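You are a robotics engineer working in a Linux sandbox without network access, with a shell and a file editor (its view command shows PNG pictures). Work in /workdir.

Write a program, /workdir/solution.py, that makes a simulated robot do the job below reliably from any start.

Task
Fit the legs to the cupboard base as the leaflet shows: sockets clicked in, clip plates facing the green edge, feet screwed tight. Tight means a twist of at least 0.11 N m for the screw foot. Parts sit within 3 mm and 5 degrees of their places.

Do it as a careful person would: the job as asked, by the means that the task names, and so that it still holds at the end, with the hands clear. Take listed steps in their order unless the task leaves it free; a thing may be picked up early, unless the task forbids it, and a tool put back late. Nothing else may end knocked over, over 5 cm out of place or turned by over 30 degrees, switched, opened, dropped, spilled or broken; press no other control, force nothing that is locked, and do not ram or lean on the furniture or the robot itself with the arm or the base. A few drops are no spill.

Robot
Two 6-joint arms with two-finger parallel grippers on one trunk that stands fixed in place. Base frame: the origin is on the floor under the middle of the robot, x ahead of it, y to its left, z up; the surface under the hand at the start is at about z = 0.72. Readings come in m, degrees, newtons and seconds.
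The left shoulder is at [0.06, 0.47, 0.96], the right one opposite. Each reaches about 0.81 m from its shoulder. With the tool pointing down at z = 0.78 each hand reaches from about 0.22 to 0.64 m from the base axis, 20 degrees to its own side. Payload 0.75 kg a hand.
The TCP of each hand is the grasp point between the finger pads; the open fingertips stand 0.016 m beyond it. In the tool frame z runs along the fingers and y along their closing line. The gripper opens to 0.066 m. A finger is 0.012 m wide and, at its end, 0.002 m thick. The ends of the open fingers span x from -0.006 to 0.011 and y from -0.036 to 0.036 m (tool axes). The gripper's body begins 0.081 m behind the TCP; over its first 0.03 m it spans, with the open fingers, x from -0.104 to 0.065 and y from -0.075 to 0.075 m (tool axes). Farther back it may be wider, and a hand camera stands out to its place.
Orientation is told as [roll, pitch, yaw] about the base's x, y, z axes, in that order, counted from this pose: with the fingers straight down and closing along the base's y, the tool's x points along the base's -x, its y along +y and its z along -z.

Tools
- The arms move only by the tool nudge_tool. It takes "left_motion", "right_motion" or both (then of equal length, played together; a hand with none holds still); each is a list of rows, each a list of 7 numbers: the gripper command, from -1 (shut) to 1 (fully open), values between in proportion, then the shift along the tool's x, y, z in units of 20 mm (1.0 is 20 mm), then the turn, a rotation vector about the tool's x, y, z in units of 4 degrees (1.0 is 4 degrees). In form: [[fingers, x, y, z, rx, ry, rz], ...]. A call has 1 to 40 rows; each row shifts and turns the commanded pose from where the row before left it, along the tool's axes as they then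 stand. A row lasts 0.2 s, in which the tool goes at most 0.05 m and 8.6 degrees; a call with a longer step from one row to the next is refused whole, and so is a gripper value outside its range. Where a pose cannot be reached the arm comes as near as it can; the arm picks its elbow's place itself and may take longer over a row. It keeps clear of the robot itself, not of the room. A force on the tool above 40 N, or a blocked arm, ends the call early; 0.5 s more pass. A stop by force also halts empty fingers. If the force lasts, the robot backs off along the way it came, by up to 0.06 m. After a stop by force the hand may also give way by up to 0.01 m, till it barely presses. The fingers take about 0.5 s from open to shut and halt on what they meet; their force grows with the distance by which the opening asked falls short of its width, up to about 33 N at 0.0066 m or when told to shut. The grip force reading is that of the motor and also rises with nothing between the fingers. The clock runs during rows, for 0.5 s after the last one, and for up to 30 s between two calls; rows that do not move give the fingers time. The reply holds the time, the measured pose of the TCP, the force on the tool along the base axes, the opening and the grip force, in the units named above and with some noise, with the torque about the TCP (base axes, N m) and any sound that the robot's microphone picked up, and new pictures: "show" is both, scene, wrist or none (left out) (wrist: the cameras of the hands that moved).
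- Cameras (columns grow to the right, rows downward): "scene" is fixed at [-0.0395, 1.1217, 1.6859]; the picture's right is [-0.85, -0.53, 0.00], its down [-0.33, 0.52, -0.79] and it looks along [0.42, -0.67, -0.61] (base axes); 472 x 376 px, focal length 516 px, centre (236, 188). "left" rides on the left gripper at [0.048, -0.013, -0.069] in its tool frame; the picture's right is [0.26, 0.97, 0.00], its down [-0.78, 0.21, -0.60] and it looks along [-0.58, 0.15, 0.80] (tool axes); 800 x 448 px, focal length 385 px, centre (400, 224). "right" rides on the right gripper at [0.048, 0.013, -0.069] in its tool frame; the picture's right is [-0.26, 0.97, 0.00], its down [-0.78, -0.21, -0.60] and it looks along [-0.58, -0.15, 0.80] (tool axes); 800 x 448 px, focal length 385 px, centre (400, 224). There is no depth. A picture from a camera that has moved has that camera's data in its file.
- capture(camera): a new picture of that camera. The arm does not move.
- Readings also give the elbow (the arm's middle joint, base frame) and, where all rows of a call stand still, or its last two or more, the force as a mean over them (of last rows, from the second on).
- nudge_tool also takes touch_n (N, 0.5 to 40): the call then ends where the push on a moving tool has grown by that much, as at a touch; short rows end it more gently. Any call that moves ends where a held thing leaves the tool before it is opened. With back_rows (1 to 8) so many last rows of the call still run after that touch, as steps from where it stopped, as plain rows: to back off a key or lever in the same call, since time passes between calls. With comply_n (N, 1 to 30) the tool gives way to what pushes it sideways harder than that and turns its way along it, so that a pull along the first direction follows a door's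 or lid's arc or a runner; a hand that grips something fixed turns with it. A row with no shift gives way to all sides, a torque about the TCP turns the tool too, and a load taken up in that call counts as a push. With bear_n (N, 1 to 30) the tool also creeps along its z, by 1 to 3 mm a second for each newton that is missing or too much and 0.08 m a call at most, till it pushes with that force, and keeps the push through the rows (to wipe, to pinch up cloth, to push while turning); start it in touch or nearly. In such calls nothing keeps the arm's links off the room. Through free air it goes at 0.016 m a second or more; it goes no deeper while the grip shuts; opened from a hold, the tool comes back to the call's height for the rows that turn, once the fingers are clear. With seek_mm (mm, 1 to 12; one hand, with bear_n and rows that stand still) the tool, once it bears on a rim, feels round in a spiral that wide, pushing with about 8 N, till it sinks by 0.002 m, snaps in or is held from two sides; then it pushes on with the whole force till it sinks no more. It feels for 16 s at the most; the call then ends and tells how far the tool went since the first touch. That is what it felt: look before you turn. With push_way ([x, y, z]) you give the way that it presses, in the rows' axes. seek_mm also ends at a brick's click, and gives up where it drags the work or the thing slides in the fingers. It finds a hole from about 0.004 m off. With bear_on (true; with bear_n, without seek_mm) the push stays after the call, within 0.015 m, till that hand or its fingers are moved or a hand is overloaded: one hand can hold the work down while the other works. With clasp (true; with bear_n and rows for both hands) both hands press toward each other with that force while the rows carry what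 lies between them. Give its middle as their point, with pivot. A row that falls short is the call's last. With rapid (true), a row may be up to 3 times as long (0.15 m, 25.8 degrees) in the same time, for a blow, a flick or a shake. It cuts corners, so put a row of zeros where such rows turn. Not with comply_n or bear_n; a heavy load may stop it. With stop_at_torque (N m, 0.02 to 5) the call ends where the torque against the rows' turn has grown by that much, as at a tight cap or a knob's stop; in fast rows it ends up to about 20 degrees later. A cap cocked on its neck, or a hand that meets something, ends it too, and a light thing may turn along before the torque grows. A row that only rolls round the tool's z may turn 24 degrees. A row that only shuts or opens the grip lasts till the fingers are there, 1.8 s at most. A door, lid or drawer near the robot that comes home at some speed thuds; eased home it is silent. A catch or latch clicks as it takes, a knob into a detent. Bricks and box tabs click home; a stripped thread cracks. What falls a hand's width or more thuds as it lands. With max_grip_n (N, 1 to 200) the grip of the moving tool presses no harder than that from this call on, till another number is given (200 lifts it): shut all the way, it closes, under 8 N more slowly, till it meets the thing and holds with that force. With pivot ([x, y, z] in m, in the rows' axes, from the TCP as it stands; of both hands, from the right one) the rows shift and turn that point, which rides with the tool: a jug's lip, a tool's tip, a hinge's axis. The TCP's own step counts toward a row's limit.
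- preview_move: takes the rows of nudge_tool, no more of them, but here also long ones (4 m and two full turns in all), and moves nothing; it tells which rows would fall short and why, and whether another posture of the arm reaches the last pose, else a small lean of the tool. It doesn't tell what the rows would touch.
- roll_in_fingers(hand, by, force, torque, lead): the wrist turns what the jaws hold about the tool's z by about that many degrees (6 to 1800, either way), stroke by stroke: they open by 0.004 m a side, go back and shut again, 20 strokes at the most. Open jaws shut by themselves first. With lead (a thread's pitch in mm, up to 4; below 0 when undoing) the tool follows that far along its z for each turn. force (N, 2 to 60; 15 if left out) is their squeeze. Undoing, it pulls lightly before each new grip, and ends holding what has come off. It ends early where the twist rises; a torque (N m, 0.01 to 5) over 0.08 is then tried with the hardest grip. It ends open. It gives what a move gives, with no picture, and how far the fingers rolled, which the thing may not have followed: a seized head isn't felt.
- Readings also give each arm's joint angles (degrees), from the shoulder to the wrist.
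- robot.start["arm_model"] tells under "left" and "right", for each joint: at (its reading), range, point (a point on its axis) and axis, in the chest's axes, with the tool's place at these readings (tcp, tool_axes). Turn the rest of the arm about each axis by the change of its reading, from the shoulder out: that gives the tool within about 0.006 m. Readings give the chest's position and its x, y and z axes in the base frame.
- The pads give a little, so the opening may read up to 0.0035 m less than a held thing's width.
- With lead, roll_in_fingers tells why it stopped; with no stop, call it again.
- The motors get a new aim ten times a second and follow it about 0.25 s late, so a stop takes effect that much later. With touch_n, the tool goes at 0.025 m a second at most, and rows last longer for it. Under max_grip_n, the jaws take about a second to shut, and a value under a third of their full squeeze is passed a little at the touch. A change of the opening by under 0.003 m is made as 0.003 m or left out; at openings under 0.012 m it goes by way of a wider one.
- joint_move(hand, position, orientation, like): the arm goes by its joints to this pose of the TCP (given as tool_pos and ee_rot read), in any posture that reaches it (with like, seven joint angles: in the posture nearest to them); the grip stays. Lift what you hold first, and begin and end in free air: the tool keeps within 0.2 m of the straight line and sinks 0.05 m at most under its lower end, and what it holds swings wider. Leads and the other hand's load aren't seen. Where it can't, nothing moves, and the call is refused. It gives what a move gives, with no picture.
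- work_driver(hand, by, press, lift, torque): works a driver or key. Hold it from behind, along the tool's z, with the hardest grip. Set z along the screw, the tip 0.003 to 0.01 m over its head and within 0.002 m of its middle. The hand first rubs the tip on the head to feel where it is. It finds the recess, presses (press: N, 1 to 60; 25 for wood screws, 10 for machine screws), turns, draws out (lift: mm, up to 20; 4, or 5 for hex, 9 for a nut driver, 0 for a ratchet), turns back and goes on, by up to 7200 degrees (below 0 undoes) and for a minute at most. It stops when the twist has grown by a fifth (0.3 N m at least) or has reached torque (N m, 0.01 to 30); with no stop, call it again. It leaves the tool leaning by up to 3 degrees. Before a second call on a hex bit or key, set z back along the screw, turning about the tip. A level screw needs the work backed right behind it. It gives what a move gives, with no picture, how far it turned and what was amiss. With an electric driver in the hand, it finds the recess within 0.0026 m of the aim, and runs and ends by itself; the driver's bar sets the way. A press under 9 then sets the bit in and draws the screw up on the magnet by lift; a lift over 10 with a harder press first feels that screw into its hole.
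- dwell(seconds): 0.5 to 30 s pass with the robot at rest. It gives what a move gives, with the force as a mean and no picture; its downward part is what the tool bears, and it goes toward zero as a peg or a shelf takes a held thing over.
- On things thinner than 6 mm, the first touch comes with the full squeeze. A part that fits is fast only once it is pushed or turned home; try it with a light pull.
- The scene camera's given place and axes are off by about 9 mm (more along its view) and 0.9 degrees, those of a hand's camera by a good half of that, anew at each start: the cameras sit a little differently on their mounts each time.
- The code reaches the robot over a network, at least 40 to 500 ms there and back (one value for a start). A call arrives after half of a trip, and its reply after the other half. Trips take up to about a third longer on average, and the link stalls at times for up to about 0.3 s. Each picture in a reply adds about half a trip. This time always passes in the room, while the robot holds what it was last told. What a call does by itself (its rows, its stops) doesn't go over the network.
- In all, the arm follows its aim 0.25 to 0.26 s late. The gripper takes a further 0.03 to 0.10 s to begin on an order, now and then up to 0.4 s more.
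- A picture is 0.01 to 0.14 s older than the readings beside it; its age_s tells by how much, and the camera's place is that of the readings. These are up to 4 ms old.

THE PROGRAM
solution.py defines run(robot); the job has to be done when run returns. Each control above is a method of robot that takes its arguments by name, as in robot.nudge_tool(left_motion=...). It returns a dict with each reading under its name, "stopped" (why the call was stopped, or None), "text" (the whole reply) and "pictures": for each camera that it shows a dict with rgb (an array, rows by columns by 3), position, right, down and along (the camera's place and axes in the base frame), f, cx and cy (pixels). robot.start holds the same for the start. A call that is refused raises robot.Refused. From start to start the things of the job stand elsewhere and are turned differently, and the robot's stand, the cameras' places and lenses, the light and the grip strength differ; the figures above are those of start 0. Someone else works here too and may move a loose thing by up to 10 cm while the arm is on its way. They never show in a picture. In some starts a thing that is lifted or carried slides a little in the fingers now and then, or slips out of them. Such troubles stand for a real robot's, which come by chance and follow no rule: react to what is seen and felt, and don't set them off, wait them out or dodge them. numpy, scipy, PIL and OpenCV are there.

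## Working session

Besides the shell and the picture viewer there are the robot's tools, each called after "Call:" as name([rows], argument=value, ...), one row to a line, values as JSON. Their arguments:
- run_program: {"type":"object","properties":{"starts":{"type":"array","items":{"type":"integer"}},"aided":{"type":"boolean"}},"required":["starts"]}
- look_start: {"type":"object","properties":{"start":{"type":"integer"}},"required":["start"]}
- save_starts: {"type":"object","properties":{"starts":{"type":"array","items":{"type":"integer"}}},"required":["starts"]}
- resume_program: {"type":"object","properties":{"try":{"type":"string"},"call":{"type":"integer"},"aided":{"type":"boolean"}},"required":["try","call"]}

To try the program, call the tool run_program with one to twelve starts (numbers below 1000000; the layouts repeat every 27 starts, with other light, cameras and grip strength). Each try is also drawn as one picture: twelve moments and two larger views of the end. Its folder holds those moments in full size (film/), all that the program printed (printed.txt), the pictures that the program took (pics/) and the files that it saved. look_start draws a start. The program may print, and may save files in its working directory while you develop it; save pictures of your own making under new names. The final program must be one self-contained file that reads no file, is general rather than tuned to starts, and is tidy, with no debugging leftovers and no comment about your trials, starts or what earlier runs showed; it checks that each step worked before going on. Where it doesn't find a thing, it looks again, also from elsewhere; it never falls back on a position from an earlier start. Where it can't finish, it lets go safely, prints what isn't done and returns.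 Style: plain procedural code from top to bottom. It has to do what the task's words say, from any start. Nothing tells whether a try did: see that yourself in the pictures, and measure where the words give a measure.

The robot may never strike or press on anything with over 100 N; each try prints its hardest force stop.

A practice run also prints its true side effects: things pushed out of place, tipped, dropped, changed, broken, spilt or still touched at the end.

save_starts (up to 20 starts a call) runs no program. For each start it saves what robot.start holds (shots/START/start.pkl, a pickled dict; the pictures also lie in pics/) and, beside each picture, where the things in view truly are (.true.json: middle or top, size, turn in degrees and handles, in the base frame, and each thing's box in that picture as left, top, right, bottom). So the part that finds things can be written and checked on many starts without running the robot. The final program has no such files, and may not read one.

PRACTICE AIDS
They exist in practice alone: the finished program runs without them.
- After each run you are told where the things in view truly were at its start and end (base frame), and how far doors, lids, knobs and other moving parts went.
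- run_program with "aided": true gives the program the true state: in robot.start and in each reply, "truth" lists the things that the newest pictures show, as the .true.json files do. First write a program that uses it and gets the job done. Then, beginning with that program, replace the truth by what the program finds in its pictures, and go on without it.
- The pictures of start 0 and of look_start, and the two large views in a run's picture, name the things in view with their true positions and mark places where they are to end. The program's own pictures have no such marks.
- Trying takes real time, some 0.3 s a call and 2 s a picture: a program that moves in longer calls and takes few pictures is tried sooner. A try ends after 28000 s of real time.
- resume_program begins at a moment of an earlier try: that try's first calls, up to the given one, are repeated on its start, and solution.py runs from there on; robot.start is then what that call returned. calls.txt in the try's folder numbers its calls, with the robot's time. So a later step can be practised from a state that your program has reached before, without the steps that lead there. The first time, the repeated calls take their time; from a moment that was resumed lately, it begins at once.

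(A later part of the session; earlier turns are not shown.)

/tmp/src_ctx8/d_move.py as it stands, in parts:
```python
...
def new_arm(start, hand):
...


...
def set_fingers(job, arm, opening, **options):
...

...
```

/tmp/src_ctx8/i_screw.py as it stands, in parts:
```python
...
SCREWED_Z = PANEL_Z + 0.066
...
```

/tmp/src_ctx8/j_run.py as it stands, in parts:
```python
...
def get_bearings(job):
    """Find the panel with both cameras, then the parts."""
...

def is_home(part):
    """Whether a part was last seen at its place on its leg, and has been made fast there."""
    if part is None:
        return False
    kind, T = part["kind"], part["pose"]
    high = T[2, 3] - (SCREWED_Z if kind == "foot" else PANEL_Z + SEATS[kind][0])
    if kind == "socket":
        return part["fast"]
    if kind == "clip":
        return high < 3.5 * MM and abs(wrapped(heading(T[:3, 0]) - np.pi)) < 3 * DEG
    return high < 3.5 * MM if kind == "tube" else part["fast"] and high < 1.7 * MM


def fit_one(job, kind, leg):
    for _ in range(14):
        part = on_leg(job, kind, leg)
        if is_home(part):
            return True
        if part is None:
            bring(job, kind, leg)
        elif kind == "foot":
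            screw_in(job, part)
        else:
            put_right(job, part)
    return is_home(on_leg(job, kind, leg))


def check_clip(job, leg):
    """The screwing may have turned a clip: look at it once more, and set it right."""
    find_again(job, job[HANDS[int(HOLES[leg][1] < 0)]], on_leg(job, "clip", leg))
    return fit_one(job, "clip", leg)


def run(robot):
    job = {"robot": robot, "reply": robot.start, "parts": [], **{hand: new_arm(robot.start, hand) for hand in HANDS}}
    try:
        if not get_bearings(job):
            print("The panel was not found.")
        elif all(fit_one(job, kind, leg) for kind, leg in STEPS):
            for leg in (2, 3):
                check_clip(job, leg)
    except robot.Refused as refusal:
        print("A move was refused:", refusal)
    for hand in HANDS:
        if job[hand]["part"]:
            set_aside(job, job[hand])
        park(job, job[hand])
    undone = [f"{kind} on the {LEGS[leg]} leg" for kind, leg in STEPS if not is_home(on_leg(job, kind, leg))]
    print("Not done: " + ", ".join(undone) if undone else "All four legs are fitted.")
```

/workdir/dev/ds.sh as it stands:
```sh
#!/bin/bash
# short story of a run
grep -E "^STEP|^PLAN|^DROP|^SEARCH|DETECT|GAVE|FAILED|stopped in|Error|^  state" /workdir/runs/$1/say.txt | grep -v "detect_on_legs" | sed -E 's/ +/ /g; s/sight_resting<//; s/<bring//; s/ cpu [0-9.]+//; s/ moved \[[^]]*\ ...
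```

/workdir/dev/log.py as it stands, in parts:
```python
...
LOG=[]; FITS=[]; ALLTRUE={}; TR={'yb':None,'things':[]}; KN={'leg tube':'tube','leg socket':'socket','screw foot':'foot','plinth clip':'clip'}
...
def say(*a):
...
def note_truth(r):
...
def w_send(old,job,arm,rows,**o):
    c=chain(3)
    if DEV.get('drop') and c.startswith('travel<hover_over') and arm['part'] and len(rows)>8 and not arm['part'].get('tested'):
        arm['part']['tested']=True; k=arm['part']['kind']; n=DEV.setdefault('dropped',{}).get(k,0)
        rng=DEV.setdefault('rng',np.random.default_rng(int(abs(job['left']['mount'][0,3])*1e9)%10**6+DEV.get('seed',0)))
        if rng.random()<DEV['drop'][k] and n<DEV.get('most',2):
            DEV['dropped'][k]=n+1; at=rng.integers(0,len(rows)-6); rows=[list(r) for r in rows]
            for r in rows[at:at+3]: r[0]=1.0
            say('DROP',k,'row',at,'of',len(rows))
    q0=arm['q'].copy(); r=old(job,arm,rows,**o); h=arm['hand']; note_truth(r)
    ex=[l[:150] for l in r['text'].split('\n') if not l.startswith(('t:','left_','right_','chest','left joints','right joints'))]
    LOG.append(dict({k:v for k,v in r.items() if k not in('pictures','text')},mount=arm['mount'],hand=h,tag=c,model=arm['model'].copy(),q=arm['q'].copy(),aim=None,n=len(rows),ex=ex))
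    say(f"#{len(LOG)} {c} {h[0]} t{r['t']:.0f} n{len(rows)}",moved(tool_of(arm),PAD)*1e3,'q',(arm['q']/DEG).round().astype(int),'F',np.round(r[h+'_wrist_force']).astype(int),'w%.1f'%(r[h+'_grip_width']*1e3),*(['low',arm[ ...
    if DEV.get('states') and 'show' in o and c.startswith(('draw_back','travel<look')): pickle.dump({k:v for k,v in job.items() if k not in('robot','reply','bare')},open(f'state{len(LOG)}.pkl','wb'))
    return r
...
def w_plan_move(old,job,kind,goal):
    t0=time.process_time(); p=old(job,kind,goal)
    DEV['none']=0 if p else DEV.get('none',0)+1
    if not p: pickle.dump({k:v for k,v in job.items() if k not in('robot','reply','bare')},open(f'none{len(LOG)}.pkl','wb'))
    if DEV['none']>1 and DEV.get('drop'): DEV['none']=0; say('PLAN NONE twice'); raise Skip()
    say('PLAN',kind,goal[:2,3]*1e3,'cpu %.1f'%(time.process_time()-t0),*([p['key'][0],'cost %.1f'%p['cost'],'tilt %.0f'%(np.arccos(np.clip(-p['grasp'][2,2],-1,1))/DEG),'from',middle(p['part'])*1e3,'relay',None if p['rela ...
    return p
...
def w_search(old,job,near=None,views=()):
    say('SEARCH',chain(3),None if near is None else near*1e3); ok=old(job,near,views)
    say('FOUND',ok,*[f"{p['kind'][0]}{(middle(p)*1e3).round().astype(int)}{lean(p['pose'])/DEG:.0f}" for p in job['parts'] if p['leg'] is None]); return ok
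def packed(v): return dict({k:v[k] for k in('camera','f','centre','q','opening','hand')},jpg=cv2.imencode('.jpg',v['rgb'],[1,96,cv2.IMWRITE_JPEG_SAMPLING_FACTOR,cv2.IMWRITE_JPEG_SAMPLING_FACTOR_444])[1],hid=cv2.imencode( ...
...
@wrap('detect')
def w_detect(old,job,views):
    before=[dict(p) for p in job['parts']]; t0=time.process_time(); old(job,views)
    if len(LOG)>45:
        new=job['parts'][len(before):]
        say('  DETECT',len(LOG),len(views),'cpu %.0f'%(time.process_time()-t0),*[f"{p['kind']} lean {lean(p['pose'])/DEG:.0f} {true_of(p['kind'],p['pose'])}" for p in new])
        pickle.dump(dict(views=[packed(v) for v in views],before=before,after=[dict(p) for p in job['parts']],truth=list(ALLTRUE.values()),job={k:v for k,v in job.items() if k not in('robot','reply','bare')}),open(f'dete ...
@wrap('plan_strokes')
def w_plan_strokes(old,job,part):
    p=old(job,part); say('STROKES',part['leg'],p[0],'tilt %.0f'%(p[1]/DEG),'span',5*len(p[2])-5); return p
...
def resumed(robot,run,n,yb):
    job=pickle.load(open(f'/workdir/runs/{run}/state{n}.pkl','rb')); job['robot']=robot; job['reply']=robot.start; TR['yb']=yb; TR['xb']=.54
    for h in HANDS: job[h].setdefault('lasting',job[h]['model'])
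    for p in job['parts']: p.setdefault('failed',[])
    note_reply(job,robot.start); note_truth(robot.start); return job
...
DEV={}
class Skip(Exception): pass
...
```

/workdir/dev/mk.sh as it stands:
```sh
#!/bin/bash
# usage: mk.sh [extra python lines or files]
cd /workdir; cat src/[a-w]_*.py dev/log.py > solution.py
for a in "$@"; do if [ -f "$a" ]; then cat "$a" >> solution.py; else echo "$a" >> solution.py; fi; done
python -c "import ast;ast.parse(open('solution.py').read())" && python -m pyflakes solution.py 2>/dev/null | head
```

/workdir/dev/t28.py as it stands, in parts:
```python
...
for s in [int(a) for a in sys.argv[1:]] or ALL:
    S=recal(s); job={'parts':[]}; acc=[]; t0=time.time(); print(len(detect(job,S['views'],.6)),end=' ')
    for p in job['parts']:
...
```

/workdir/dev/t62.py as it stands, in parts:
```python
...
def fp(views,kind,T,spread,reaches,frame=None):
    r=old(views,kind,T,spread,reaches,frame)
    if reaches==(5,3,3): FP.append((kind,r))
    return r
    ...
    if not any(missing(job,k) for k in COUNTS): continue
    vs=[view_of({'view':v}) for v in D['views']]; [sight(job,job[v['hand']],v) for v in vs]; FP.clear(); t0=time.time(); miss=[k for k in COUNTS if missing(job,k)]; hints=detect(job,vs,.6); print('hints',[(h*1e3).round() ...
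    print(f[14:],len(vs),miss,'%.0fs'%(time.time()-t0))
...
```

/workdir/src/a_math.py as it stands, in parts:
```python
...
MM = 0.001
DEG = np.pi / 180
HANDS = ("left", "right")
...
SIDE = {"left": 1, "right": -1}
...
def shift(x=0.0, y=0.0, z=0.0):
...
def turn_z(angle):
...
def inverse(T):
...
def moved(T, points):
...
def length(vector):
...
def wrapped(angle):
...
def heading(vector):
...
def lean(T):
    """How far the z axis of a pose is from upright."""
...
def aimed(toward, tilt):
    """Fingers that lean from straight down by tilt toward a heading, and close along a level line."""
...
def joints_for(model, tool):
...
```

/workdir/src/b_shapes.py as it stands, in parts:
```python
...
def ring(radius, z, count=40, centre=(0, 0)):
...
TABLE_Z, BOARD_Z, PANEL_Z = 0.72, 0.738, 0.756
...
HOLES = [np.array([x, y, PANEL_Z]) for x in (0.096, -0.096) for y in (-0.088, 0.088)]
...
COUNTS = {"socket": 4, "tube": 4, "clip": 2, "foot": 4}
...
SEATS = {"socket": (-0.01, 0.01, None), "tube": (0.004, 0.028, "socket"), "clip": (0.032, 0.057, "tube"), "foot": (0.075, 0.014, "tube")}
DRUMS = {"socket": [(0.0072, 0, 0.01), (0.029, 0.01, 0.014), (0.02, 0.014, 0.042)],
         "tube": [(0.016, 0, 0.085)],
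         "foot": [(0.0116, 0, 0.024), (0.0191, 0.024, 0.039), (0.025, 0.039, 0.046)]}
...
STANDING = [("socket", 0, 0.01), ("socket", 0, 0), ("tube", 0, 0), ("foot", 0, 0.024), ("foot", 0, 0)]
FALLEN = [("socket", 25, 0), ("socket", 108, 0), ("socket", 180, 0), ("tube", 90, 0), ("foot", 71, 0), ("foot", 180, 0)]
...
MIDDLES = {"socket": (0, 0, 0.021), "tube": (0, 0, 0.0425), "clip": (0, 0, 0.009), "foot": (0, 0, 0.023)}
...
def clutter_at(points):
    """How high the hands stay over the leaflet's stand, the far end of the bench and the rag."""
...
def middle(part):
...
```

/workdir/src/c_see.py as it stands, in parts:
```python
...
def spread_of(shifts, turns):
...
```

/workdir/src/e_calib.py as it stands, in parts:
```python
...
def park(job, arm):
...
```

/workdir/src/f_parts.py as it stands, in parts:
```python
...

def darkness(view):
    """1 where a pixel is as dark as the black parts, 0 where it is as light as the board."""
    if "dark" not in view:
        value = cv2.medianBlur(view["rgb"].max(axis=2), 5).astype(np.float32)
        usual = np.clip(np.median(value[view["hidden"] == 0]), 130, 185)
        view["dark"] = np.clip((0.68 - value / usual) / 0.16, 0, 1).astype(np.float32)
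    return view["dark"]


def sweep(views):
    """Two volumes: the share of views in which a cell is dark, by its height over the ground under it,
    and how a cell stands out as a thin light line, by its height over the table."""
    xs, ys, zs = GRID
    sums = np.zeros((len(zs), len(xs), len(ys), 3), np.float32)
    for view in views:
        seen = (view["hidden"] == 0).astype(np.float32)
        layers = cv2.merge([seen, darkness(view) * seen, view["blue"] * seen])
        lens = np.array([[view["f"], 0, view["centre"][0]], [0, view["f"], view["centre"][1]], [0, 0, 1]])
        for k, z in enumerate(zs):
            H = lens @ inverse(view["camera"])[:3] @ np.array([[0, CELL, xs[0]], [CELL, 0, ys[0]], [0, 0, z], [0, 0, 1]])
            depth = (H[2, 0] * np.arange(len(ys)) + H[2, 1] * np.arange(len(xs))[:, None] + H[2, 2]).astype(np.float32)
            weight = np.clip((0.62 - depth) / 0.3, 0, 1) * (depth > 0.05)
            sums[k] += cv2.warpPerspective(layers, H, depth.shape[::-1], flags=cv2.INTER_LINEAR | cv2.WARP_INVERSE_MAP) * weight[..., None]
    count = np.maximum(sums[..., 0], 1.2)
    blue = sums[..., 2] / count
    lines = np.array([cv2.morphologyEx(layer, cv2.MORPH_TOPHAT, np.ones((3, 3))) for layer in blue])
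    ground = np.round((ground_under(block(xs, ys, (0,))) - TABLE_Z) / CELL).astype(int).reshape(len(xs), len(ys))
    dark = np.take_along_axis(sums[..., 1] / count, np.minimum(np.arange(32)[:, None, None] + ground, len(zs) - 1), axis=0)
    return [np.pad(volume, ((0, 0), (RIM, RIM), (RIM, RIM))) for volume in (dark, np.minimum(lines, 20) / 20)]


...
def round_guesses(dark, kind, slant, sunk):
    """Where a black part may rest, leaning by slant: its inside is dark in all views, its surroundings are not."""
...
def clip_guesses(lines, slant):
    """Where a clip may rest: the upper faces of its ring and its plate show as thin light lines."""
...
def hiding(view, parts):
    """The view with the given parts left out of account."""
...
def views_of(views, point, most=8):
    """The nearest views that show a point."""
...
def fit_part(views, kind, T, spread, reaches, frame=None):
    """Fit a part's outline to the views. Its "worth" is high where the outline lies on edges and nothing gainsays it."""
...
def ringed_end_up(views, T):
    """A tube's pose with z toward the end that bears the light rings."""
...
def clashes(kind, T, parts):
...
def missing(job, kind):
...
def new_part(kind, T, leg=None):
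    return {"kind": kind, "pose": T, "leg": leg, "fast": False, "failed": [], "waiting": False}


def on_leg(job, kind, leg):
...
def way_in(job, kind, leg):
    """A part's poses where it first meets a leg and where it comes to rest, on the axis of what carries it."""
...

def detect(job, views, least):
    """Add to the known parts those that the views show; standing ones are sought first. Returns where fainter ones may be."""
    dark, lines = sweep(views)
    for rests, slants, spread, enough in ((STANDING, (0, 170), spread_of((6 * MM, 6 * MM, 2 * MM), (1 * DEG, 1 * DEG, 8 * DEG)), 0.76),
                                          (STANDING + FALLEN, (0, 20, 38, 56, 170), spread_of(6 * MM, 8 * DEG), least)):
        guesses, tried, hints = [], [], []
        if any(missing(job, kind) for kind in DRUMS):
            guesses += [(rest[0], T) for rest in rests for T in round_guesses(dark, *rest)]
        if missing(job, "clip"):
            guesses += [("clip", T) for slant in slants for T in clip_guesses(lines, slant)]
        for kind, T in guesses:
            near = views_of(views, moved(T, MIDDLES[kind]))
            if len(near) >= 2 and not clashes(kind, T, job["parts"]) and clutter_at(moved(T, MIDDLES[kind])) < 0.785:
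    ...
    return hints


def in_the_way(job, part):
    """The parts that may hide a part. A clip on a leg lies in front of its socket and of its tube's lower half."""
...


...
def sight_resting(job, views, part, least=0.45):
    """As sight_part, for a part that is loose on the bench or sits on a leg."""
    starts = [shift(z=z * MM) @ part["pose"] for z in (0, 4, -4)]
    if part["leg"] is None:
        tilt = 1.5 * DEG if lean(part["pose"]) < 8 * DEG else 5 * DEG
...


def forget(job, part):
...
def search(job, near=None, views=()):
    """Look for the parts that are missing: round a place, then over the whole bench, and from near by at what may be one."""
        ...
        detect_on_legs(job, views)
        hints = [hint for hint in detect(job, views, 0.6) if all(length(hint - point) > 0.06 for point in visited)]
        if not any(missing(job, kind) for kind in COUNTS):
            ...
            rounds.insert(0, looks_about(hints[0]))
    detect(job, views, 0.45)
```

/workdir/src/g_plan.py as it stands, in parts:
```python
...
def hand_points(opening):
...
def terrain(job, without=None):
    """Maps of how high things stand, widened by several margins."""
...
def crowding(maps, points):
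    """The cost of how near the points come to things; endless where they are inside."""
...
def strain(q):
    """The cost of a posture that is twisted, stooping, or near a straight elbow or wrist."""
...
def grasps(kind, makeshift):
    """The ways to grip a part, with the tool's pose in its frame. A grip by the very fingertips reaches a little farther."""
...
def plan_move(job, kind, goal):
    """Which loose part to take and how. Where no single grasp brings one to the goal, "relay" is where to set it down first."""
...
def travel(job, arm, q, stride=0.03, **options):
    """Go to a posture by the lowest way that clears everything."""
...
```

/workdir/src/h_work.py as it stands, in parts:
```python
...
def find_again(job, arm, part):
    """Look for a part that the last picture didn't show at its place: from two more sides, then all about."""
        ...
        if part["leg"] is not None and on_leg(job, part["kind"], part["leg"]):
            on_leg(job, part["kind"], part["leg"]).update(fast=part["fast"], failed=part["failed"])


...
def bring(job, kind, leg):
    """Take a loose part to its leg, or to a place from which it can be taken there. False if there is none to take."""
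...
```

View /workdir/pics/m1.png

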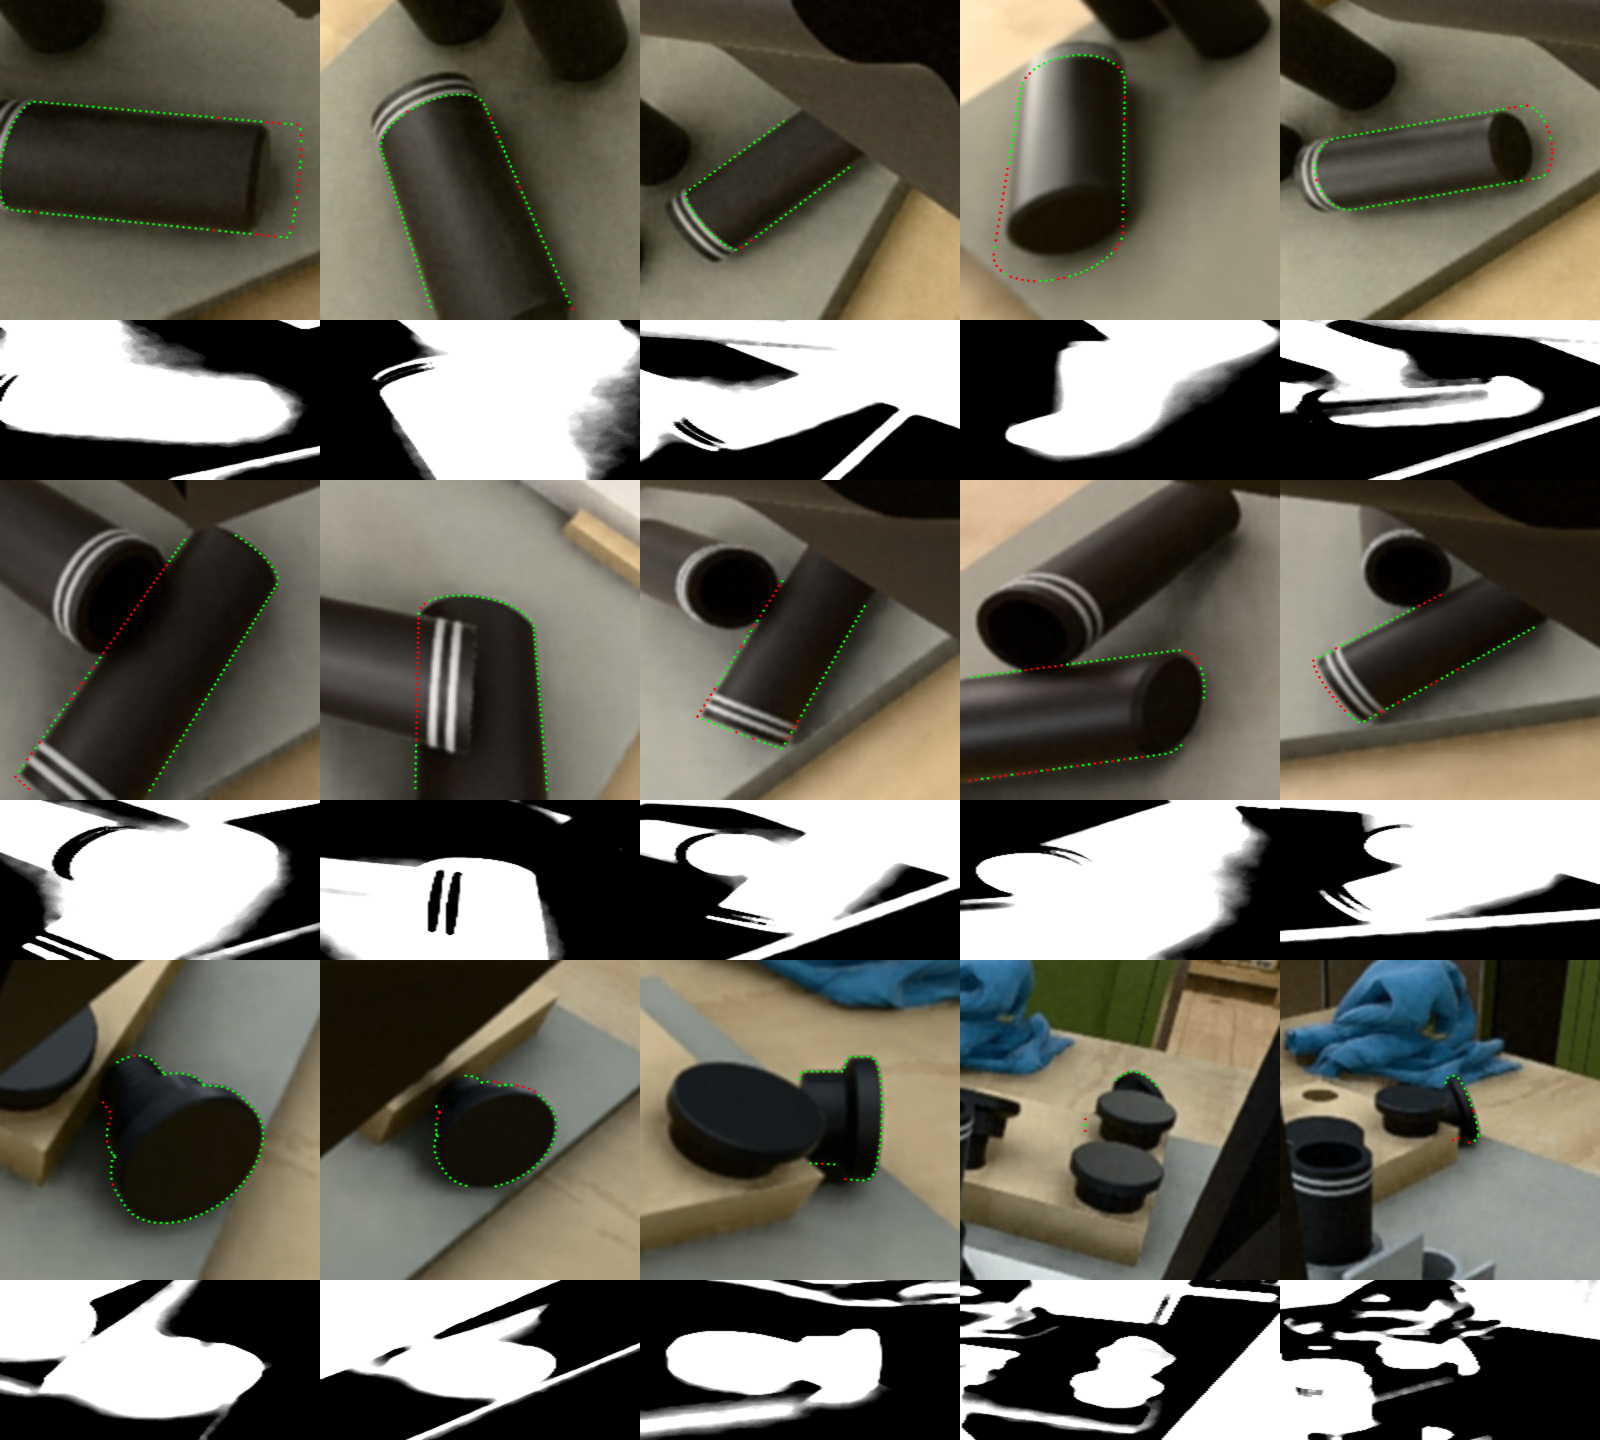

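```bash
cd /workdir && python - <<'E'
p='src/f_parts.py'; s=open(p).read()
s=s.replace('''def darkness(view):
    """1 where a pixel is as dark as the black parts, 0 where it is as light as the board."""
    if "dark" not in view:
        value = cv2.medianBlur(view["rgb"].max(axis=2), 5).astype(np.float32)
        usual = np.clip(np.median(value[view["hidden"] == 0]), 130, 185)
        view["dark"] = np.clip((0.68 - value / usual) / 0.16, 0, 1).astype(np.float32)
    return view["dark"]
''','''def darkness(view, full=0.52):
    """0 where a pixel is as light as the board, 1 where it has no more than a given share of that light."""
    if "light" not in view:
        value = cv2.medianBlur(view["rgb"].max(axis=2), 5).astype(np.float32)
        view["light"] = value / np.float32(np.clip(np.median(value[view["hidden"] == 0]), 130, 185))
    return np.clip((0.68 - view["light"]) / (0.68 - full), 0, 1)
''')
s=s.replace('''def sweep(views):
    """Two volumes: the share of views in which a cell is dark, by its height over the ground under it,
    and how''','''def sweep(views, full):
    """Two volumes: the share of views in which a cell is dark, by its height over the ground under it,
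    and how''')
s=s.replace("darkness(view) * seen","darkness(view, full) * seen")
a=s.index("def detect(job"); b=s.index("def in_the_way")
s=s[:a]+'''def refit_about(views, kind, found, spread):
    """A poor fit may have caught the wrong edges: start it again a little way off, as long as that helps."""
    for _ in range(3):
        T, before = found["pose"], found["worth"]
        centre = shift(*moved(T, MIDDLES[kind]))
        starts = [T @ shift(z=z * MM) for z in (9, -9)] + [shift(*aside) @ T for aside in ring(0.012, 0, 6)]
        for start in starts + [centre @ turn_z(turn * DEG) @ inverse(centre) @ T for turn in (25, -25)]:
            found = max(found, fit_part(views, kind, start, spread, (9, 5, 3, 3)), key=lambda one: one["worth"])
        if found["worth"] < before + 0.03 or found["worth"] > 0.8:
            break
    return found


def detect(job, views, fallen, least):
    """Add to the known parts the standing or fallen ones that the views show. Returns where fainter ones may be."""
    if not any(missing(job, kind) for kind in COUNTS):
        return []
    dark, lines = sweep(views, 0.3 if fallen else 0.52)
    spread = spread_of(6 * MM, 8 * DEG) if fallen else spread_of((6 * MM, 6 * MM, 2 * MM), (1 * DEG, 1 * DEG, 8 * DEG))
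    guesses, tried, hints = [], [], []
    if any(missing(job, kind) for kind in DRUMS):
        guesses += [(rest[0], T) for rest in STANDING + FALLEN * fallen for T in round_guesses(dark, *rest)]
    if missing(job, "clip"):
        guesses += [("clip", T) for slant in (0, 170) + (20, 38, 56) * fallen for T in clip_guesses(lines, slant)]
    for kind, T in guesses:
        near = views_of(views, moved(T, MIDDLES[kind]))
        if len(near) >= 2 and not clashes(kind, T, job["parts"]) and clutter_at(moved(T, MIDDLES[kind])) < 0.785:
            near = [hiding(view, job["parts"]) for view in near]
            found = fit_part(near, kind, T, spread, (9, 5, 3))
            if found["worth"] > 0.22:
                tried.append((fit_part(near, kind, found["pose"], spread, (5, 3, 3)), kind, near))
    tried.sort(key=lambda one: -one[0]["worth"])
    for index in [index for index, (found, kind, _) in enumerate(tried) if fallen and missing(job, kind) and found["worth"] < 0.8][:5]:
        found, kind, near = tried[index]
        tried[index] = refit_about(near, kind, found, spread), kind, near
    taken = list(job["parts"])
    for found, kind, near in sorted(tried, key=lambda one: -one[0]["worth"]):
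        part = new_part(kind, ringed_end_up(near, found["pose"]) if kind == "tube" else found["pose"])
        if not clashes(kind, part["pose"], taken):
            taken.append(part)
            if missing(job, kind) and found["worth"] > least:
                job["parts"].append(part)
            elif missing(job, kind):
                hints.append(middle(part))
    return hints


'''+s[b:]
s=s.replace('''        hints = [hint for hint in detect(job, views, 0.6) if''','''        detect(job, views, False, 0.72)
        hints = [hint for hint in detect(job, views, True, 0.58) if''')
s=s.replace("    detect(job, views, 0.45)","    detect(job, views, True, 0.45)")
s=s.replace('''    starts = [shift(z=z * MM) @ part["pose"] for z in (0, 4, -4)]
''','''    starts = [part["pose"] @ shift(z=z * MM) for z in (0, 4, -4) + (9, -9) * (lean(part["pose"]) > 45 * DEG)]
''')
open(p,'w').write(s)
E
cd dev; sed -i "s/print(len(detect(job,S\['views'\],.6)),end=' ')/detect(job,S['views'],False,.72); print(len(detect(job,S['views'],True,.58)),end=' ')/" t28.py; sed -i "s/hints=detect(job,vs,.6)/detect(job,vs,False,.72); hints=detect(job,vs,True,.58)/; s/if reaches==(5,3,3)/if reaches[-2:]==(3,3)/; s/\[:6\]\])/[:3]])/" t62.py; (python t28.py | sed -E 's/ [a-z](0\.(8|9)[0-9]|1.00|-1.00)\/[0-2]\b//g' > /tmp/a.txt) & python t62.py 020_start3/detect{205,221,439,600} 020_start10/detect{1825,1867} 020_start1/detect{352,371,387} 020_start4/detect{162,199,215,279,295,313,388} > /tmp/b.txt; wait; cat /tmp/a.txt; cut -c1-170 /tmp/b.txt
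```

```text
0 0 14 4.8s/y-0/y-0 t0.73/0
0 1 14 10.4s/y0/y0/l90v90
0 3 14 6.1s/y0/y0 t0.73/1 t0.76/0 t0.77/1
0 4 14 11.5s/y0/y1/l91v90
0 5 14 6.5s/y-0/y0 t0.74/1 t0.75/0 t0.75/1
0 8 14 6.5s/y-0/y-0 t0.78/1
0 12 14 11.2s/y0/y0/l90v90 t0.79/0
0 18 14 20.6s/l32v30/y-0/y0 t0.74/1 t0.78/0
0 22 14 17.3s/l38v39/y-1/y0 s0.79/1 s0.79/1 t0.75/0 t0.79/1
0 23 14 12.7s/y-0/y0/l89v90
0 24 14 20.6s c0.70/2/l41v42/y2/y-0 t0.77/0 t0.78/0 t0.78/1
0 26 14 19.5s/l30v29/y-4/l34v35/y0 t0.78/0
hints [[-83, 301, 757]]
020_start3/detect205.pkl 6 ['tube'] 2s
      t[-83 301 757]l90w0.41 t[-84 296 756]l91w0.40 f[-109  274  756]l171w0.40
hints []
020_start3/detect221.pkl 20 ['tube'] 5s
   NEW tube [-122.  278.  754.] lean 92 true [-123.  277.  754.] 90
      t[-122  278  754]l92w0.59 t[-122  278  753]l89w0.51 t[-127  270  753]l90w0.48
hints []
020_start3/detect439.pkl 36 ['foot'] 6s
     
hints []
020_start3/detect600.pkl 20 ['foot'] 4s
     
hints []
020_start10/detect1825.pkl 6 ['foot'] 5s
   NEW foot [-182.  135.  739.] lean 71 true [-183.  136.  738.] 70
      f[-182  135  739]l71w0.80 f[-182  135  739]l71w0.79 f[-182  135  739]l71w0.78
hints [[147, 330, 772], [193, 337, 770], [-122, -11, 731]]
020_start10/detect1867.pkl 20 ['clip'] 15s
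      c[145 334 778]l25w0.49 c[186 339 773]l7w0.48 c[151 341 777]l33w0.48
hints []
020_start1/detect352.pkl 6 ['foot'] 4s
   NEW foot [ 110. -212.  779.] lean 26 true [ 110. -212.  778.] 26
      f[ 110 -212  779]l26w0.97 f[ 110 -212  779]l26w0.96 f[ 110 -212  779]l26w0.96
hints []
020_start1/detect371.pkl 6 ['foot'] 2s
   NEW foot [  36. -338.  756.] lean 71 true [  36. -338.  756.] 71
      f[  36 -338  756]l71w0.75 f[  37 -341  754]l71w0.63 f[  29 -330  758]l74w0.44
hints []
020_start1/detect387.pkl 20 ['foot'] 8s
   NEW foot [  36. -338.  756.] lean 71 true [  36. -338.  756.] 71
      f[  36 -338  756]l71w0.83 f[  36 -338  756]l71w0.82 f[  36 -338  756]l71w0.76
hints []
020_start4/detect162.pkl 6 ['socket'] 3s
   NEW socket [113. 194. 771.] lean 18 true [113. 193. 772.] 18
      s[113 194 771]l18w0.85 s[114 194 771]l18w0.85 s[113 194 771]l19w0.85
hints []
020_start4/detect199.pkl 6 ['tube'] 2s
     
hints []
020_start4/detect215.pkl 20 ['tube'] 5s
   NEW tube [-95. 267. 754.] lean 89 true [-95. 267. 754.] 90
      t[-95 267 754]l89w0.88 f[-107  281  753]l79w0.41 f[-112  278  740]l2w0.36
hints []
020_start4/detect279.pkl 6 ['tube'] 2s
      f[-63 280 736]l5w0.65 f[-63 282 737]l0w0.57
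hints [[-87, 268, 754]]
020_start4/detect295.pkl 20 ['tube'] 8s
   NEW tube [-243.  121.  737.] lean 89 true [-243.  121.  736.] 90
   NEW tube [-134.  246.  754.] lean 90 true [-133.  244.  754.] 90
      t[-243  121  737]l91w0.74 t[-243  121  737]l90w0.73 t[-134  246  754]l90w0.63
hints []
020_start4/detect313.pkl 36 ['tube'] 12s
   NEW tube [-86. 263. 768.] lean 68 true [-84. 264. 767.] 69
   NEW tube [-243.  121.  737.] lean 91 true [-243.  121.  736.] 90
   NEW tube [-134.  246.  754.] lean 90 true [-133.  244.  754.] 90
      t[-86 263 768]l112w0.78 t[-86 263 769]l112w0.77 t[-86 263 768]l112w0.76
hints []
020_start4/detect388.pkl 14 ['tube'] 5s
   NEW tube [-83. 242. 754.] lean 89 true [-83. 242. 754.] 90
      t[-83 242 754]l91w0.79 t[-83 242 753]l91w0.78 t[-83 242 754]l90w0.74
```

```bash
cd /workdir && python - <<'E'
p='src/f_parts.py'; s=open(p).read()
s=s.replace('''found["worth"] > least:
                job["parts"].append(part)''','''found["worth"] > least + 0.12 * (kind == "clip" and not fallen):
                job["parts"].append(part)''')
s=s.replace('''"failed": [], "waiting": False}''','''"failed": [], "waiting": False, "tries": 0}''')
open(p,'w').write(s)
p='src/h_work.py'; s=open(p).read()
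s=s.replace('''.update(fast=part["fast"], failed=part["failed"])''','''.update(fast=part["fast"], failed=part["failed"], tries=part["tries"])''')
open(p,'w').write(s)
p='src/j_run.py'; s=open(p).read()
a=s.index("def is_home"); b=s.index("def run(")
s=s[:a]+'''def is_home(part):
    """Whether a part was last seen at its place on its leg, and has been made fast there.
    It is first held to about half of the allowed 3 mm and 5 degrees, and to all of it once it has been worked on thrice."""
    if part is None:
        return False
    kind, T, share = part["kind"], part["pose"], 0.57 if part["tries"] < 3 else 1
    high = T[2, 3] - (SCREWED_Z if kind == "foot" else PANEL_Z + SEATS[kind][0])
    if kind == "socket":
        return part["fast"]
    if kind == "clip":
        return high < 3.5 * MM and abs(wrapped(heading(T[:3, 0]) - np.pi)) < share * 5 * DEG
    return high < 3.5 * MM if kind == "tube" else part["fast"] and high < share * 3 * MM


def fit_one(job, kind, leg):
    """Bring a part to a leg and work on it till it is home; False where that doesn't succeed."""
    in_vain = 0
    for _ in range(20):
        part = on_leg(job, kind, leg)
        if is_home(part) or in_vain > 2:
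            break
        if part is None:
            in_vain += not bring(job, kind, leg)
        else:
            part["tries"] += 1
            (screw_in if kind == "foot" else put_right)(job, part)
    return is_home(on_leg(job, kind, leg))


def check_clip(job, leg):
    """The screwing may have turned a clip: look at it once more, and set it right."""
    clip = on_leg(job, "clip", leg)
    clip["tries"] = 0
    find_again(job, job[HANDS[int(HOLES[leg][1] < 0)]], clip)
    return fit_one(job, "clip", leg)


'''+s[b:]
open(p,'w').write(s)

p='dev/log.py'; s=open(p).read()
a=s.index("    if DEV.get('drop') and c.startswith"); b=s.index("    q0=arm['q'].copy(); r=old(job,arm,rows,**o)")
s=s[:a]+'''    dropped=False
    if DEV.get('drop') and c.startswith('travel<hover_over') and arm['part'] and len(rows)>8 and not arm['part'].get('tested'):
        arm['part']['tested']=True; k=arm['part']['kind']; n=DEV.setdefault('dropped',{}).get(k,0)
        rng=DEV.setdefault('rng',np.random.default_rng(int(abs(job['left']['mount'][0,3])*1e9)%10**6+DEV.get('seed',0)))
        if rng.random()<DEV['drop'][k] and n<DEV.get('most',2):
            DEV['dropped'][k]=n+1; at=rng.integers(1,min(len(rows)-3,DEV.get('late',9))); rows=[list(r) for r in rows[:at+2]]+[[1.0]+[0.0]*6]*2+[[-1.0]+[0.0]*6]; o={}
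            for r in rows[at:at+2]: r[0]=1.0
            say('DROP',k,'row',at); dropped=True
'''+s[b:]
s=s.replace("r=old(job,arm,rows,**o); h=arm['hand']; note_truth(r)\n","r=old(job,arm,rows,**o); h=arm['hand']; note_truth(r)\n    if dropped: r['stopped']='forced drop'\n")
s=s.replace("    if DEV['none']>1 and DEV.get('drop'): DEV['none']=0; say('PLAN NONE twice'); raise Skip()\n","    if DEV['none']>1 and DEV.get('drop'): DEV['none']=0; say('PLAN NONE twice'); raise Skip()\n")
s=s.replace("""'tilt %.0f'%(np.arccos(np.clip(-p['grasp'][2,2],-1,1))/DEG),""","""'w%.0f'%(p['grasp']['width']*1e3)+'m'*(p['key'][1]>=len(grasps(kind,False))),'tilt %.0f'%(np.arccos(np.clip(-(p['part']['pose']@p['grasp']['tool'])[2,2],-1,1))/DEG),'lean %.0f'%(lean(p['part']['pose'])/DEG),""")
s=s.replace("""None if p['relay'] is None else p['relay'][:2,3]*1e3]""","""None if p['relay'] is None else np.r_[moved(p['relay'],MIDDLES[kind])[:2]*1e3,lean(p['relay'])/DEG]]""")
s=s.replace("def w_detect(old,job,views):","def w_detect(old,job,views,fallen,least):").replace("t0=time.process_time(); old(job,views)\n    if len(LOG)>45:","t0=time.process_time(); hints=old(job,views,fallen,least)\n    if len(LOG)>45 and (len(job['parts'])>len(before) or fallen and any(missing(job,k) for k in COUNTS)):")
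s=s.replace("""open(f'detect{len(LOG)}.pkl','wb'))
""","""open(f'detect{len(LOG)}.pkl','wb'))
    return hints
""")
s=s.replace("for p in job['parts']: p.setdefault('failed',[])","for p in job['parts']: p.setdefault('failed',[]); p.setdefault('tries',0)")
s=s.replace("say('FOUND',ok,","say('FOUND',[k for k in COUNTS if missing(job,k)],")
open(p,'w').write(s)
E
dev/mk.sh; grep -n "def w_send" -A16 dev/log.py | cut -c1-200 | head -30
```

```text
35:def w_send(old,job,arm,rows,**o):
36-    c=chain(3)
37-    dropped=False
38-    if DEV.get('drop') and c.startswith('travel<hover_over') and arm['part'] and len(rows)>8 and not arm['part'].get('tested'):
39-        arm['part']['tested']=True; k=arm['part']['kind']; n=DEV.setdefault('dropped',{}).get(k,0)
40-        rng=DEV.setdefault('rng',np.random.default_rng(int(abs(job['left']['mount'][0,3])*1e9)%10**6+DEV.get('seed',0)))
41-        if rng.random()<DEV['drop'][k] and n<DEV.get('most',2):
42-            DEV['dropped'][k]=n+1; at=rng.integers(1,min(len(rows)-3,DEV.get('late',9))); rows=[list(r) for r in rows[:at+2]]+[[1.0]+[0.0]*6]*2+[[-1.0]+[0.0]*6]; o={}
43-            for r in rows[at:at+2]: r[0]=1.0
44-            say('DROP',k,'row',at); dropped=True
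45-    q0=arm['q'].copy(); r=old(job,arm,rows,**o); h=arm['hand']; note_truth(r)
46-    if dropped: r['stopped']='forced drop'
47-    ex=[l[:150] for l in r['text'].split('\n') if not l.startswith(('t:','left_','right_','chest','left joints','right joints'))]
48-    LOG.append(dict({k:v for k,v in r.items() if k not in('pictures','text')},mount=arm['mount'],hand=h,tag=c,model=arm['model'].copy(),q=arm['q'].copy(),aim=None,n=len(rows),ex=ex))
49-    say(f"#{len(LOG)} {c} {h[0]} t{r['t']:.0f} n{len(rows)}",moved(tool_of(arm),PAD)*1e3,'q',(arm['q']/DEG).round().astype(int),'F',np.round(r[h+'_wrist_force']).astype(int),'w%.1f'%(r[h+'_grip_wid
50-    if DEV.get('states') and 'show' in o and c.startswith(('draw_back','travel<look')): pickle.dump({k:v for k,v in job.items() if k not in('robot','reply','bare')},open(f'state{len(LOG)}.pkl','wb'
51-    return r
```

```bash
cd /workdir && cat > dev/juggle.py <<'E'
def juggle(counts,seed=0):
    def main(robot):
        job={"robot": robot, "reply": robot.start, "parts": [], **{hand: new_arm(robot.start, hand) for hand in HANDS}}
        get_bearings(job); fit_one(job,'socket',2); fit_one(job,'tube',2); fit_one(job,'socket',3)
        rng=np.random.default_rng(int(abs(job['left']['mount'][0,3])*1e9)%10**6+seed); done=[]
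        def toss(job,arm,leg):
            part=arm['part']; done.append(1)
            for _ in range(60):
                at=np.array([rng.uniform(-.22,.03),rng.uniform(-.03,.3)*SIDE[arm['hand']],rng.uniform(.83,.9)])
                tool=shift(*at)@aimed(heading(at-arm['model'][6:9])+rng.uniform(-1.2,1.2),rng.uniform(-.6,1.1))
                q=joints_for(arm['model'],tool)
                if strain(q)<6 and crowding(terrain(job,part),moved(shift(z=-.02)@tool,hand_points(.066)))<1 and all(length(middle(p)[:2]-at[:2])>.07 for p in job['parts'] if p is not part): break
            travel(job,arm,q); say('DROP',part['kind'],at*1e3,'lean %.0f'%(lean(part['pose'])/DEG)); set_fingers(job,arm,.066); arm['part']=None
            forget(job,part); search(job,middle(part)); return True
        globals()['put_on_leg']=toss
        for kind,n in counts:
            leg={'socket':0,'tube':3}.get(kind,2); done.clear(); say('STEP',kind,'juggle'); say('  state',len(LOG)); hops=0; first=True
            while len(done)<=n and hops<8:
                k=len(done); DEV['none']=0
                if first:
                    p=plan_move(job,kind,way_in(job,kind,leg)[1])
                    if p is None: break
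                    for o in job['parts']:
                        if o['kind']==kind and o['leg'] is None and o is not p['part']: o['failed']=[None]*40
                    first=False
                if not bring(job,kind,leg): hops+=3
                hops=0 if len(done)>k else hops+1
        for h in HANDS: park(job,job[h])
    DEV['main']=main
E
dev/mk.sh dev/juggle.py "juggle((('clip',6),('foot',6),('socket',2),('tube',2)))"
```

```text
(no output)
```

Call:
run_program(starts=[7,13], aided=true)

```text
start 7: the program ran to its end; ended at 1476 s after 493 calls; force stops 0; side effects: none; picture: runs/021_start7/film.png
truly, at the start (base frame, m): leg tube middle [0.353, 0.222, 0.762], turned -161.0 degrees; leg tube middle [0.472, 0.378, 0.78], turned 111.0 degrees; leg tube middle [0.351, -0.003, 0.762], turned 158.0 degrees; leg tube middle [0.355, 0.304, 0.762], turned 8.0 degrees; plinth clip middle [0.454, -0.195, 0.751], turned -90.0 degrees; plinth clip middle [0.384, -0.207, 0.751], turned 119.0 degrees; leg socket middle [0.65, 0.215, 0.761], turned -90.0 degrees; leg socket middle [0.65, 0.3, 0.761], turned -90.0 degrees; leg socket middle [0.565, 0.215, 0.761], turned -90.0 degrees; leg socket middle [0.565, 0.3, 0.761], turned -90.0 degrees; screw foot middle [0.65, -0.195, 0.763], turned -90.0 degrees; screw foot middle [0.65, -0.28, 0.763], turned -90.0 degrees; screw foot middle [0.565, -0.195, 0.763], turned -90.0 degrees; screw foot middle [0.565, -0.28, 0.763], turned -90.0 degrees; cupboard base panel middle [0.54, 0.01, 0.747], turned -90.0 degrees; leg kit board middle [0.54, 0.01, 0.742], turned -90.0 degrees
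truly, at the end (base frame, m): leg tube middle [0.353, 0.222, 0.762], turned -161.0 degrees; leg tube middle [0.472, 0.378, 0.78], turned 111.0 degrees; leg tube middle [0.443, -0.077, 0.804], turned 143.0 degrees; leg tube middle [0.452, 0.223, 0.754], turned 16.0 degrees; plinth clip middle [0.32, 0.0, 0.729], turned -121.0 degrees; plinth clip middle [0.379, -0.209, 0.751], turned 120.0 degrees; leg socket middle [0.443, -0.077, 0.768], turned -122.0 degrees; leg socket middle [0.65, 0.3, 0.761], turned -90.0 degrees; leg socket middle [0.444, 0.099, 0.768], turned -102.0 degrees; leg socket middle [0.307, 0.104, 0.746], turned 174.0 degrees; screw foot middle [0.65, -0.195, 0.763], turned -90.0 degrees; screw foot middle [0.65, -0.28, 0.763], turned -90.0 degrees; screw foot middle [0.318, -0.123, 0.743], turned 157.0 degrees; screw foot middle [0.5, -0.212, 0.756], turned -113.0 degrees

start 13: the program ran to its end; ended at 4389 s after 1009 calls; force stops 1, the hardest at 44 N; side effects: none; picture: runs/021_start13/film.png
truly, at the start (base frame, m): leg tube middle [0.35, 0.153, 0.762], turned -84.0 degrees; leg tube middle [0.478, 0.228, 0.78], turned 37.0 degrees; leg tube middle [0.332, 0.04, 0.762], turned -109.0 degrees; leg tube middle [0.417, 0.2, 0.78], turned -90.0 degrees; plinth clip middle [0.337, -0.365, 0.733], turned 41.0 degrees; plinth clip middle [0.488, -0.31, 0.751], turned -135.0 degrees; leg socket middle [0.65, 0.115, 0.761], turned -90.0 degrees; leg socket middle [0.65, 0.2, 0.761], turned -90.0 degrees; leg socket middle [0.565, 0.115, 0.761], turned -90.0 degrees; leg socket middle [0.565, 0.2, 0.761], turned -90.0 degrees; screw foot middle [0.65, -0.295, 0.763], turned -90.0 degrees; screw foot middle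 [0.65, -0.38, 0.763], turned -90.0 degrees; screw foot middle [0.565, -0.295, 0.763], turned -90.0 degrees; screw foot middle [0.565, -0.38, 0.763], turned -90.0 degrees; cupboard base panel middle [0.54, -0.09, 0.747], turned -90.0 degrees; leg kit board middle [0.54, -0.09, 0.742], turned -90.0 degrees
truly, at the end (base frame, m): leg tube middle [0.35, 0.153, 0.762], turned -84.0 degrees; leg tube middle [0.478, 0.228, 0.78], turned 37.0 degrees; leg tube middle [0.444, -0.177, 0.804], turned -132.0 degrees; leg tube middle [0.597, -0.233, 0.776], turned 101.0 degrees; plinth clip middle [0.341, -0.205, 0.744], turned -154.0 degrees; plinth clip middle [0.266, -0.326, 0.744], turned -53.0 degrees; leg socket middle [0.65, 0.115, 0.761], turned -90.0 degrees; leg socket middle [0.498, -0.349, 0.76], turned -39.0 degrees; leg socket middle [0.444, -0.178, 0.767], turned -144.0 degrees; leg socket middle [0.443, -0.002, 0.767], turned -123.0 degrees; screw foot middle [0.65, -0.295, 0.763], turned -90.0 degrees; screw foot middle [0.65, -0.38, 0.763], turned -90.0 degrees; screw foot middle [0.79, -0.191, 0.738], turned -46.0 degrees; screw foot middle [0.471, 0.062, 0.756], turned 69.0 degrees
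```

```bash
cd /workdir; dev/ds.sh 021_start7 150 | grep -v "SEARCH" | uniq -c | cut -c5-170
```

```text
  1 STEP socket 2 @33
  1   PLAN left cost 0 w40 tilt 25 lean 0 from [109 204 760]
  1 STEP tube 2 @52
  1   PLAN right cost 0 w32 tilt 0 lean 0 from [-188 -12 762]
  1 STEP socket 3 @67
  1   PLAN left cost 0 w40 tilt 1 lean 1 from [25 204 760]
  1 STEP clip juggle @86
  2   PLAN right cost 0 w41 tilt 0 lean 0 from [-80 -204 747]
  1   DROP clip [-161 -44 891] lean 2
  1    DETECT 105 6 clip lean 170 TRUE [-285 -88 729] tilt 170 yaw -36 err [1 -0 0] dyaw -179
  1   PLAN left cost 56 w41m tilt 50 lean 170 from [-288 -94 732] relay [-90 0 60]
  1    DETECT 126 6
  1    DETECT 130 9
  1    DETECT 137 15 clip lean 170 TRUE [-252 27 729] tilt 170 yaw -91 err [0 -1 0] dyaw -179
  1   PLAN left cost 71 w43m tilt 0 lean 170 from [-258 26 731] relay [-80 210 170]
  1   PLAN left cost 74 w41m tilt 1 lean 169 from [-79 209 750 ] relay [-215 80 170]
  1   PLAN left cost 74 w41m tilt 0 lean 170 from [-214 79 732] relay [-215 0 170]
  1   PLAN left cost 73 w41m tilt 0 lean 170 from [-214 -1 732] relay [-215 80 170]
  1   PLAN left cost 74 w41m tilt 0 lean 170 from [-213 78 732] relay [-215 0 170]
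  1   PLAN left cost 74 w41m tilt 0 lean 170 from [-214 0 732] relay [-215 80 170]
  1   PLAN left cost 74 w41m tilt 0 lean 170 from [-214 81 732] relay [-215 0 170]
  1 STEP foot juggle @235
  2   PLAN right cost 0 w50 tilt 1 lean 1 from [26 -205 762]
  1   DROP foot [-62 -214 880] lean 29
  1    DETECT 250 3 foot lean 180 TRUE [-114 -196 761] tilt 180 yaw -63 err [1 -0 -0]
  1   PLAN right cost 17 w23m tilt 50 lean 180 from [-112 -196 760] relay [-110 -290 71]
  1   PLAN right cost -0 w50 tilt 39 lean 69 from [-110 -292 756]
  1   DROP foot [-59 -253 893] lean 69
  1    DETECT 277 3 foot lean 71 TRUE [-49 -165 756] tilt 70 yaw -27 err [1 -0 -0]
  1   PLAN right cost 14 w50 tilt 11 lean 71 from [-48 -165 755]
  1   DROP foot [10 -26 854] lean 113
  1    DETECT 294 6 foot lean 180 TRUE [12 -66 779] tilt 180 yaw -118 err [1 -0 -0]
  1   PLAN right cost 16 w23m tilt 60 lean 180 from [13 -66 778] relay [-110 -290 71]
  1   PLAN right cost -0 w50 tilt 45 lean 70 from [-105 -287 755]
  1   DROP foot [23 -214 894] lean 87
  1    DETECT 320 3 foot lean 71 TRUE [62 -244 782] tilt 70 yaw 27 err [1 -0 0 ]
  1   PLAN right cost 3 w50 tilt 47 lean 71 from [63 -244 782 ]
  1   DROP foot [-11 -163 873] lean 24
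  1    DETECT 333 3 foot lean 180 TRUE [-69 -186 761] tilt 180 yaw -173 err [1 -0 -0]
  1   PLAN right cost 17 w23m tilt 50 lean 180 from [-68 -186 760] relay [-110 -290 71]
  1   PLAN right cost -0 w50 tilt 39 lean 69 from [-111 -291 755]
  1   DROP foot [-167 -54 872] lean 31
  1    DETECT 364 6 foot lean 0 TRUE [-222 -133 743] tilt 180 yaw 157 err [0 -0 -37]
  1   PLAN right cost 80 w50 tilt 1 lean 1 from [26 -291 762]
  1   DROP foot [3 -234 843] lean 14
  1    DETECT 381 3 foot lean 71 TRUE [-40 -222 756] tilt 70 yaw -113 err [1 0 0]
  1 STEP socket juggle @381
  2   PLAN left cost 5 w40 tilt 2 lean 2 from [24 290 760] relay [-215 80 0]
  1   PLAN right cost -1 w40 tilt 35 lean 0 from [-214 79 740]
  1   DROP socket [-150 -295 883 ] lean 30
  1    DETECT 409 3 socket lean 108 TRUE [-308 -347 746] tilt 108 yaw 147 err [1 -1 -0]
  1   PLAN right cost 10 w40 tilt 54 lean 108 from [-306 -348 745] relay [-90 0 0]
  1   PLAN right cost -1 w40 tilt 35 lean 0 from [-89 0 776]
  1   DROP socket [-19 -128 896] lean 13
  1    DETECT 435 3 socket lean 26 TRUE [-23 -147 761] tilt 26 yaw 19 err [1 -0 -1]
  1   PLAN right cost 2 w40 tilt 9 lean 26 from [-21 -147 759]
  1   DROP socket [-140 24 850] lean 1
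  1    DETECT 455 6 socket lean 108 TRUE [-233 94 746] tilt 108 yaw 174 err [0 -1 -1 ]
  1 STEP tube juggle @455
  2   PLAN left cost 0 w32 tilt 0 lean 0 from [-185 291 762]
  1   DROP tube [-70 282 870] lean 19
  1    DETECT 468 3 tube lean 0 TRUE [-77 307 780] tilt 0 yaw -36 err [-0 -0 -0]
  1   PLAN left cost 0 w32 tilt 0 lean 0 from [-77 306 779]
  1   DROP tube [-32 161 833 ] lean 5
  1    DETECT 480 3 tube lean 0 TRUE [-27 163 780] tilt 0 yaw 8 err [0 0 -0]
  1   PLAN left cost 0 w32 tilt 0 lean 0 from [-26 163 779]
  1   DROP tube [-86 201 860] lean 46
  1    DETECT 492 3 tube lean 88 TRUE [-88 213 754] tilt 90 yaw 16 err [0 0 -1]
```

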